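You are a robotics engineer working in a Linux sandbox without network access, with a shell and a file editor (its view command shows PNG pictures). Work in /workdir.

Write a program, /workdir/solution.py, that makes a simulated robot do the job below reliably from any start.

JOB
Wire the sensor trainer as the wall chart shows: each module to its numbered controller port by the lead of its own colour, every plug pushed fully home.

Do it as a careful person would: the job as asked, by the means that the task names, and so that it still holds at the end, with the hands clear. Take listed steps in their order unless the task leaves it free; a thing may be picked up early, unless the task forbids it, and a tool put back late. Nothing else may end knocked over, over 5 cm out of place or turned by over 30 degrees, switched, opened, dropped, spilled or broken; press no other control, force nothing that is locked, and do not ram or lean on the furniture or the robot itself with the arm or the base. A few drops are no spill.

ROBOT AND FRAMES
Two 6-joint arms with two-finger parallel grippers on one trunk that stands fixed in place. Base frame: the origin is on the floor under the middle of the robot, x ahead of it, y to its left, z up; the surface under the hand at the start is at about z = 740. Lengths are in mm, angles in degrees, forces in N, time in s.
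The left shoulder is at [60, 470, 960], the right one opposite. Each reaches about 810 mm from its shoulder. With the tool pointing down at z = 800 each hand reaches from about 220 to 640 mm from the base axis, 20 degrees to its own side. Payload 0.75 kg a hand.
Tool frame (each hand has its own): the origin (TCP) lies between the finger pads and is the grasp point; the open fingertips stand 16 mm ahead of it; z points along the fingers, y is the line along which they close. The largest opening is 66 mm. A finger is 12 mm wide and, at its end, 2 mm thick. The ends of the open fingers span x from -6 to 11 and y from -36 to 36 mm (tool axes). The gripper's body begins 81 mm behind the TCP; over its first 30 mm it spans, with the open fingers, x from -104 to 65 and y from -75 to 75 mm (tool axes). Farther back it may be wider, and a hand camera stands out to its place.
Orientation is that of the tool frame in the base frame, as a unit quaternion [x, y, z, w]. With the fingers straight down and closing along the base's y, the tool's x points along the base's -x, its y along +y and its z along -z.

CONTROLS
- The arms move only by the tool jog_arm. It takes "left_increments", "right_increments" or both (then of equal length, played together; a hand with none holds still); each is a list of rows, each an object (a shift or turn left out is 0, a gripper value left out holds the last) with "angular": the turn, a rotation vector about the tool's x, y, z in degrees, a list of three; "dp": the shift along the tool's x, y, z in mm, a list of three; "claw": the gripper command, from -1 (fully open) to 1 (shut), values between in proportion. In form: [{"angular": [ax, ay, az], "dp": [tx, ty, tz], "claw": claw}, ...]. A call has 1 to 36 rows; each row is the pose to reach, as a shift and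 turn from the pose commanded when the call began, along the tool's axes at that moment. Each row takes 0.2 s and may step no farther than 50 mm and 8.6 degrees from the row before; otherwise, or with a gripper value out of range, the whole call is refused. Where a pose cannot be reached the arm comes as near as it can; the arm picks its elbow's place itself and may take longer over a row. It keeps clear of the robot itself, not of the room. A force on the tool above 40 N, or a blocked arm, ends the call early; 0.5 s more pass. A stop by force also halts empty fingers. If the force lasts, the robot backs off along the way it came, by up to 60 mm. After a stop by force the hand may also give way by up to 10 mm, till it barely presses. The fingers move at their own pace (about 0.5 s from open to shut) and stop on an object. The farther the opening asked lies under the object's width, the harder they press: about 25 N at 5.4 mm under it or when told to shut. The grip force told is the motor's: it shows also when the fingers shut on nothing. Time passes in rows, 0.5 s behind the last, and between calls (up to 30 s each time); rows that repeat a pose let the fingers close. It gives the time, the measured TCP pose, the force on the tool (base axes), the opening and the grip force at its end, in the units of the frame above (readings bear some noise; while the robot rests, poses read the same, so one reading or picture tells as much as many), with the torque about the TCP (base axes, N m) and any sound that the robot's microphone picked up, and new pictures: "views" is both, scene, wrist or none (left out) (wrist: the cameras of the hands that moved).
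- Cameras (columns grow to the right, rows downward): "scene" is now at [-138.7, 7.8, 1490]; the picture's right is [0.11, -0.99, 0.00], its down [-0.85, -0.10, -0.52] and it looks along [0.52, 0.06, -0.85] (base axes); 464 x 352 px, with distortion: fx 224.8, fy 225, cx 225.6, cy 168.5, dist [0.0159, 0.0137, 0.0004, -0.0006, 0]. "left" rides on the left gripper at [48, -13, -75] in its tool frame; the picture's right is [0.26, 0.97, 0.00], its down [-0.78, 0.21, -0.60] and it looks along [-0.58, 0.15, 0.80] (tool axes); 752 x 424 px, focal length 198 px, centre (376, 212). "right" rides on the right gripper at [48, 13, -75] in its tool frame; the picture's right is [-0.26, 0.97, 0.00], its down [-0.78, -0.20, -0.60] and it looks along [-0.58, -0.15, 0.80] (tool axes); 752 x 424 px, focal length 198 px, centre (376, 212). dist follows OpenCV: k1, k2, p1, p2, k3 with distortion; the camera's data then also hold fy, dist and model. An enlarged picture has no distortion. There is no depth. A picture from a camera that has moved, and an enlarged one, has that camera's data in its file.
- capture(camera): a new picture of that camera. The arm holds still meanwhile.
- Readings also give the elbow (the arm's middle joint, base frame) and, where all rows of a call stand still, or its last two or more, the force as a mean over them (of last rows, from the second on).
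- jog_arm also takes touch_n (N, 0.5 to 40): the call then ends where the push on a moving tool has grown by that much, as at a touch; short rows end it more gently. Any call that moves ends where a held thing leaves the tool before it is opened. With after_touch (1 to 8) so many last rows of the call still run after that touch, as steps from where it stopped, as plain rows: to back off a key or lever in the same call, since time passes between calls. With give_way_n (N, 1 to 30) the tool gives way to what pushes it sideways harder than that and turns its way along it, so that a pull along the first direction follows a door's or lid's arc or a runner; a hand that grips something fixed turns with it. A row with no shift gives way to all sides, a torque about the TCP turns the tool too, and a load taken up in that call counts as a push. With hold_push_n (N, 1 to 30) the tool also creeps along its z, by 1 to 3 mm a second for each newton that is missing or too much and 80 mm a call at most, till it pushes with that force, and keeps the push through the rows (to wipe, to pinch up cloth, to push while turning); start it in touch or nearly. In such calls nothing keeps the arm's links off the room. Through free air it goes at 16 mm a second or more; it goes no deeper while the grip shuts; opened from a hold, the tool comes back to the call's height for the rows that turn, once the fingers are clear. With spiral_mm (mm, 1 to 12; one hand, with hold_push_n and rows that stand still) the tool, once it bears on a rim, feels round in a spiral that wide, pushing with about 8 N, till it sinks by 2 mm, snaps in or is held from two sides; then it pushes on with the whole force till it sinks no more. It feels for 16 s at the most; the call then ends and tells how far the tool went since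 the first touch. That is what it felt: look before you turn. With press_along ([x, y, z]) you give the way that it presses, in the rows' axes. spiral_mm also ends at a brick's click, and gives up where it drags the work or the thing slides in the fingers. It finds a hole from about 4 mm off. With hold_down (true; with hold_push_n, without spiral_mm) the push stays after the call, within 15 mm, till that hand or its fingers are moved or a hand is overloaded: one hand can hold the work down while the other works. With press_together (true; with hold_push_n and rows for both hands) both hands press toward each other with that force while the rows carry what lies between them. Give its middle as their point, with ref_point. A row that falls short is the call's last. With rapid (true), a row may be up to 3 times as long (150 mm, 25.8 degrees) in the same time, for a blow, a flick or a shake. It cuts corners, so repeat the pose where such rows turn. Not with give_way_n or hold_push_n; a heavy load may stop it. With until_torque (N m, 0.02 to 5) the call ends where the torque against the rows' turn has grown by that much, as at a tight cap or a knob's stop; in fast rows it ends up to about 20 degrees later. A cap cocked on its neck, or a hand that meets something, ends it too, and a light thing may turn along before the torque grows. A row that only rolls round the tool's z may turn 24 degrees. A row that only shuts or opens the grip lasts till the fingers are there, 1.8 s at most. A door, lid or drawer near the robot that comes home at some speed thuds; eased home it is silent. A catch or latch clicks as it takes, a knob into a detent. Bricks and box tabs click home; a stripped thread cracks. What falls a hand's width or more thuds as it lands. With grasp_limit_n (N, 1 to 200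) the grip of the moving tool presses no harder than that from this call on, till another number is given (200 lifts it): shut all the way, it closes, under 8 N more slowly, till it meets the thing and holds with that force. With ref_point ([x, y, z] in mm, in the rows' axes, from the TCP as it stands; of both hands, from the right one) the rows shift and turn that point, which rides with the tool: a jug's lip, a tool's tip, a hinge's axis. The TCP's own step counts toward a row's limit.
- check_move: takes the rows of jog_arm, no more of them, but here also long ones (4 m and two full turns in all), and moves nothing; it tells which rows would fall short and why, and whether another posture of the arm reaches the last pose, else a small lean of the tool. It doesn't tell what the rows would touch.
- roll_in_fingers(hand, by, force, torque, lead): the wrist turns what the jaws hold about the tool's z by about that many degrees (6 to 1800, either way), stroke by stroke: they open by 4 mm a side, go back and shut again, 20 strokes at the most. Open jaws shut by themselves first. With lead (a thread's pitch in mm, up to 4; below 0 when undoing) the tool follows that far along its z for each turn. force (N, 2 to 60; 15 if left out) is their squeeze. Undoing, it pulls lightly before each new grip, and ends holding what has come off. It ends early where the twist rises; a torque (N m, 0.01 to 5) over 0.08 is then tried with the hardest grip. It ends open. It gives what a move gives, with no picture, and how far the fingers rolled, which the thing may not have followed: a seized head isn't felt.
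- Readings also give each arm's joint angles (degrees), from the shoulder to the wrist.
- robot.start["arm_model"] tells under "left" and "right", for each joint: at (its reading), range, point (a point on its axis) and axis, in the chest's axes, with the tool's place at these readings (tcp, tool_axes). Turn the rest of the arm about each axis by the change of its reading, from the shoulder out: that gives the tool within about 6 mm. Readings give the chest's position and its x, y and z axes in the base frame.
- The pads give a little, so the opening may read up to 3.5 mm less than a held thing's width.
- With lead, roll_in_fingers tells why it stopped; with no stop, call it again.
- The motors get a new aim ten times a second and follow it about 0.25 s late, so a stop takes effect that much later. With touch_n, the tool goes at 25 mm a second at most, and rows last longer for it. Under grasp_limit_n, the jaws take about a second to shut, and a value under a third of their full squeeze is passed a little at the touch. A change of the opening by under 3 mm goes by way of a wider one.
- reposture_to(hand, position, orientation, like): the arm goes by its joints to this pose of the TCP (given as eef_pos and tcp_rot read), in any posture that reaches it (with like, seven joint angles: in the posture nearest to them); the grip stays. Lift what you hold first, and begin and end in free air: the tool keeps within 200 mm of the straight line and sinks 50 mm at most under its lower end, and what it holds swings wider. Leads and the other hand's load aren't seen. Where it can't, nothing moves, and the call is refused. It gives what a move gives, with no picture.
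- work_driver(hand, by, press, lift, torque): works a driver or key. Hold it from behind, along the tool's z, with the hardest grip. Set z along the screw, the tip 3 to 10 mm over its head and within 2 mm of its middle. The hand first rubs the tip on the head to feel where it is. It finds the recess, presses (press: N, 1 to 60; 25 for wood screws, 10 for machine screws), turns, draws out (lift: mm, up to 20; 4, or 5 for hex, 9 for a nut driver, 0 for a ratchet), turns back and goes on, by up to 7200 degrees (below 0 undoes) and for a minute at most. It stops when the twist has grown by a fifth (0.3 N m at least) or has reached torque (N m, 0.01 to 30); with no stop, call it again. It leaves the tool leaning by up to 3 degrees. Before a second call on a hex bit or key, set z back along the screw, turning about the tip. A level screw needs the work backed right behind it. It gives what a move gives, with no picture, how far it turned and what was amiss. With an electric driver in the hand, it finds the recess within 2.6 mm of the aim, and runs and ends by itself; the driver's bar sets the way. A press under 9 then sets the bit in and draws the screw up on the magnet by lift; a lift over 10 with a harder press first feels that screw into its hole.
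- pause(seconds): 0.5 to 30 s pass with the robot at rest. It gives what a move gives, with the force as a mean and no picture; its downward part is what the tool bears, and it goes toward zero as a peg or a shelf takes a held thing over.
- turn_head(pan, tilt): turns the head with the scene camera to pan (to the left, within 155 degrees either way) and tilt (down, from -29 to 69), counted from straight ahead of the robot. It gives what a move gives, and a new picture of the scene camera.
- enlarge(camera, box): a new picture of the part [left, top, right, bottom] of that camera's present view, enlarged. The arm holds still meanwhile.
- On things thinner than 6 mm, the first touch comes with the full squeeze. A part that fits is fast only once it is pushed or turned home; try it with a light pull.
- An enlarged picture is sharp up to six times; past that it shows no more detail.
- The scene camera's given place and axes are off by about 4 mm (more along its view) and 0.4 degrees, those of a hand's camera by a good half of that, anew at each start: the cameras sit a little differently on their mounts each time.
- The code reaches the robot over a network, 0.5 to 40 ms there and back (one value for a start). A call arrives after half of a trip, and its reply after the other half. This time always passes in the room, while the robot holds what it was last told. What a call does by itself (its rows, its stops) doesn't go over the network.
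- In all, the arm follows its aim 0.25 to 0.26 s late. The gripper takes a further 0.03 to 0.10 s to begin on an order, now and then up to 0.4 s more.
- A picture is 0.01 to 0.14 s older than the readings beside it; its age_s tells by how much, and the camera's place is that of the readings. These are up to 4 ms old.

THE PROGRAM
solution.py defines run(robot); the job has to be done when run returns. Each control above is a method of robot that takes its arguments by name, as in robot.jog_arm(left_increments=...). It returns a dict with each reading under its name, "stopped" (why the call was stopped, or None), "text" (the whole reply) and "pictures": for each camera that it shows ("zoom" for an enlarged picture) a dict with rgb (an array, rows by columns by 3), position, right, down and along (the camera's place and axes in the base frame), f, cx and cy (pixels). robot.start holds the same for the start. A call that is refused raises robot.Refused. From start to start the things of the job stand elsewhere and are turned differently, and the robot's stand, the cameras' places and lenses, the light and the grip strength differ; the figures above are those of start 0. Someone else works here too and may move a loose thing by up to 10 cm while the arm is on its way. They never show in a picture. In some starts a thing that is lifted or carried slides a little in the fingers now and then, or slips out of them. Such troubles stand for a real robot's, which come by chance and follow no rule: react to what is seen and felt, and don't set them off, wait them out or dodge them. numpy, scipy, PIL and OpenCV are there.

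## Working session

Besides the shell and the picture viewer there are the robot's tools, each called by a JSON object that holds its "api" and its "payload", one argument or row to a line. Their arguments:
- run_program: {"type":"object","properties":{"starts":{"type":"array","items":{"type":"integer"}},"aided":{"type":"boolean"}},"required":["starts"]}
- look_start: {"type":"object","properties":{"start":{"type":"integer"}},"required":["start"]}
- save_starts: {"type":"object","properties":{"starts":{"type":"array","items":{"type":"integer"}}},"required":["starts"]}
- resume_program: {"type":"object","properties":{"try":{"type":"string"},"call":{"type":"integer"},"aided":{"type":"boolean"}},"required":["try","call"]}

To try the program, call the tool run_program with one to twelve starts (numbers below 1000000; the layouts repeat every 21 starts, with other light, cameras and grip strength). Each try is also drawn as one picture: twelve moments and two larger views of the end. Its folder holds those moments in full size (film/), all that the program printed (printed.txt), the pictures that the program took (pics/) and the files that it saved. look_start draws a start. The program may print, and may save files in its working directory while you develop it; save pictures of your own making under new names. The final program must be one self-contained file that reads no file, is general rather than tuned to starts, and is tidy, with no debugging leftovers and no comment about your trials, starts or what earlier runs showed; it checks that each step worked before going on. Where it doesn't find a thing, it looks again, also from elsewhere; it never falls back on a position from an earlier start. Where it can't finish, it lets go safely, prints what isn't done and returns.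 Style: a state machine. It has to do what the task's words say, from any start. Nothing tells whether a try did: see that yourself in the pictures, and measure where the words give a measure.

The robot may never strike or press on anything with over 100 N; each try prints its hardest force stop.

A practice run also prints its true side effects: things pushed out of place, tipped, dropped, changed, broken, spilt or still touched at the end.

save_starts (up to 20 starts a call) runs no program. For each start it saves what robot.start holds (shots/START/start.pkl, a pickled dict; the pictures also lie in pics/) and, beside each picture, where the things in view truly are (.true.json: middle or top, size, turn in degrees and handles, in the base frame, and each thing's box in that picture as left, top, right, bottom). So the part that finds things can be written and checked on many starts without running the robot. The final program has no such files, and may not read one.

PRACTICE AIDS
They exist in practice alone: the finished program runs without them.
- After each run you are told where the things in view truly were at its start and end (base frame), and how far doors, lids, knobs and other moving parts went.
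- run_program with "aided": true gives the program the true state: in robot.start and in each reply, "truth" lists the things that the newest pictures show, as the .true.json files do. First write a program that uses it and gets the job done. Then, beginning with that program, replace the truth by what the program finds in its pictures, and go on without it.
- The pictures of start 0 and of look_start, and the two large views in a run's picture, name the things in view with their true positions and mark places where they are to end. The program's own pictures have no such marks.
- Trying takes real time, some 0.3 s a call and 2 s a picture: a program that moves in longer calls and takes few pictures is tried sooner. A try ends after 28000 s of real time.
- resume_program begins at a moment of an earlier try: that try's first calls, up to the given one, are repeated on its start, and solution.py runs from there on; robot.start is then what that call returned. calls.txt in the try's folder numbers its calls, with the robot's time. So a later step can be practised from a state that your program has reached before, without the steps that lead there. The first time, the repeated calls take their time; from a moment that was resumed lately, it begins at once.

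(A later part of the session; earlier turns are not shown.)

View /workdir/runs/023_start125/film.png

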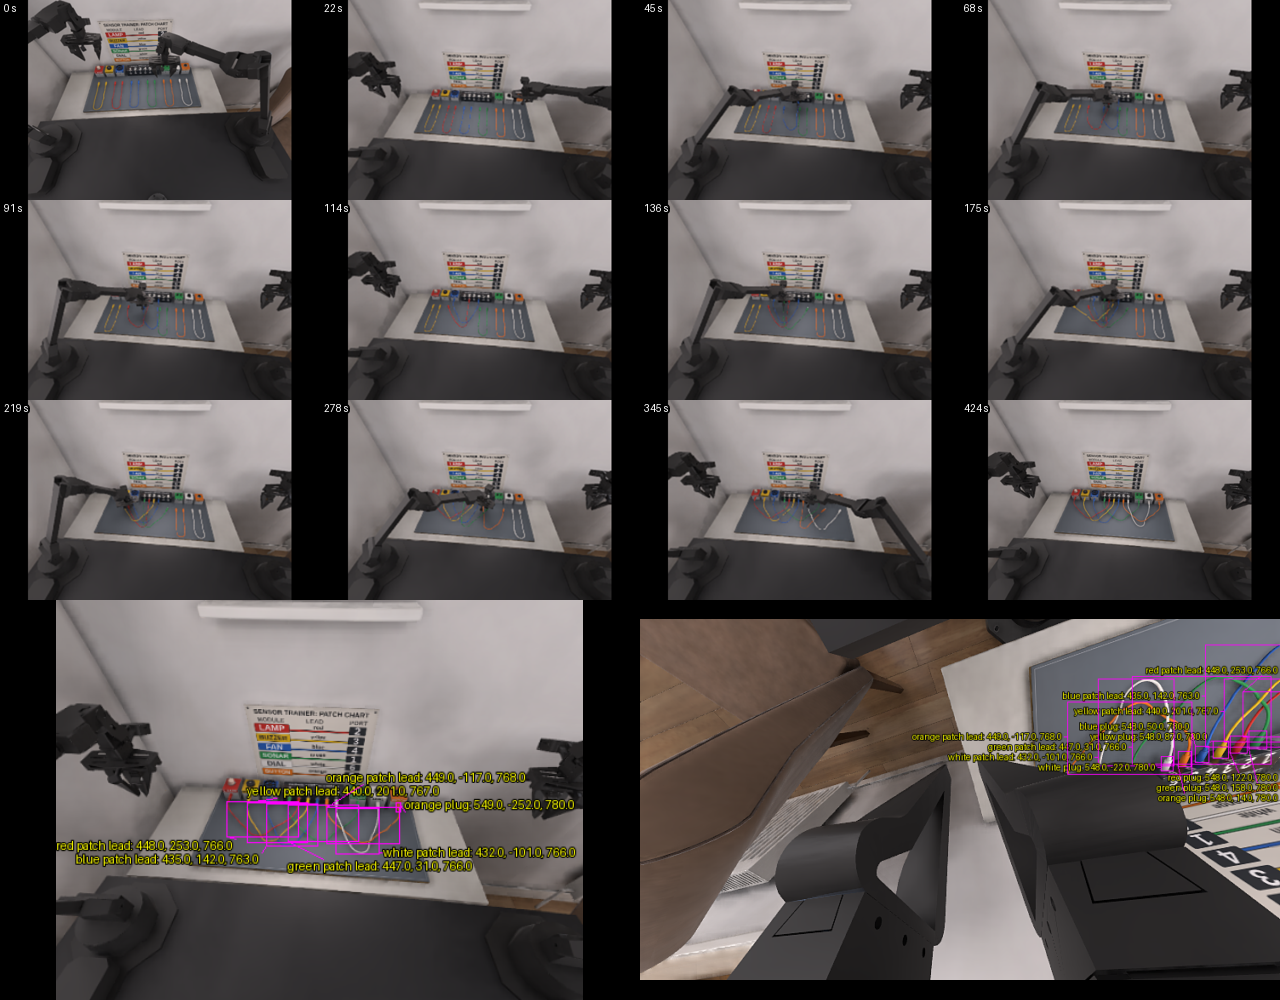

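```bash
cd /workdir && ls -la solution.py && wc -l solution.py && python3 -m py_compile solution.py && echo compiled && grep -nE "open\(|truth|imwrite|imread|pickle|DEBUG|\.save\(|np\.load" solution.py | head; ls -dt */ | head -20
```

```text
-rw-r--r-- 1 agent agent 57801 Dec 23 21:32 solution.py
1233 solution.py
compiled
__pycache__/
tmp/
dev/
runs/
sol_023/
sol/
sol_019b/
sol_017/
sol_013/
shots/
pics/
start0/
```

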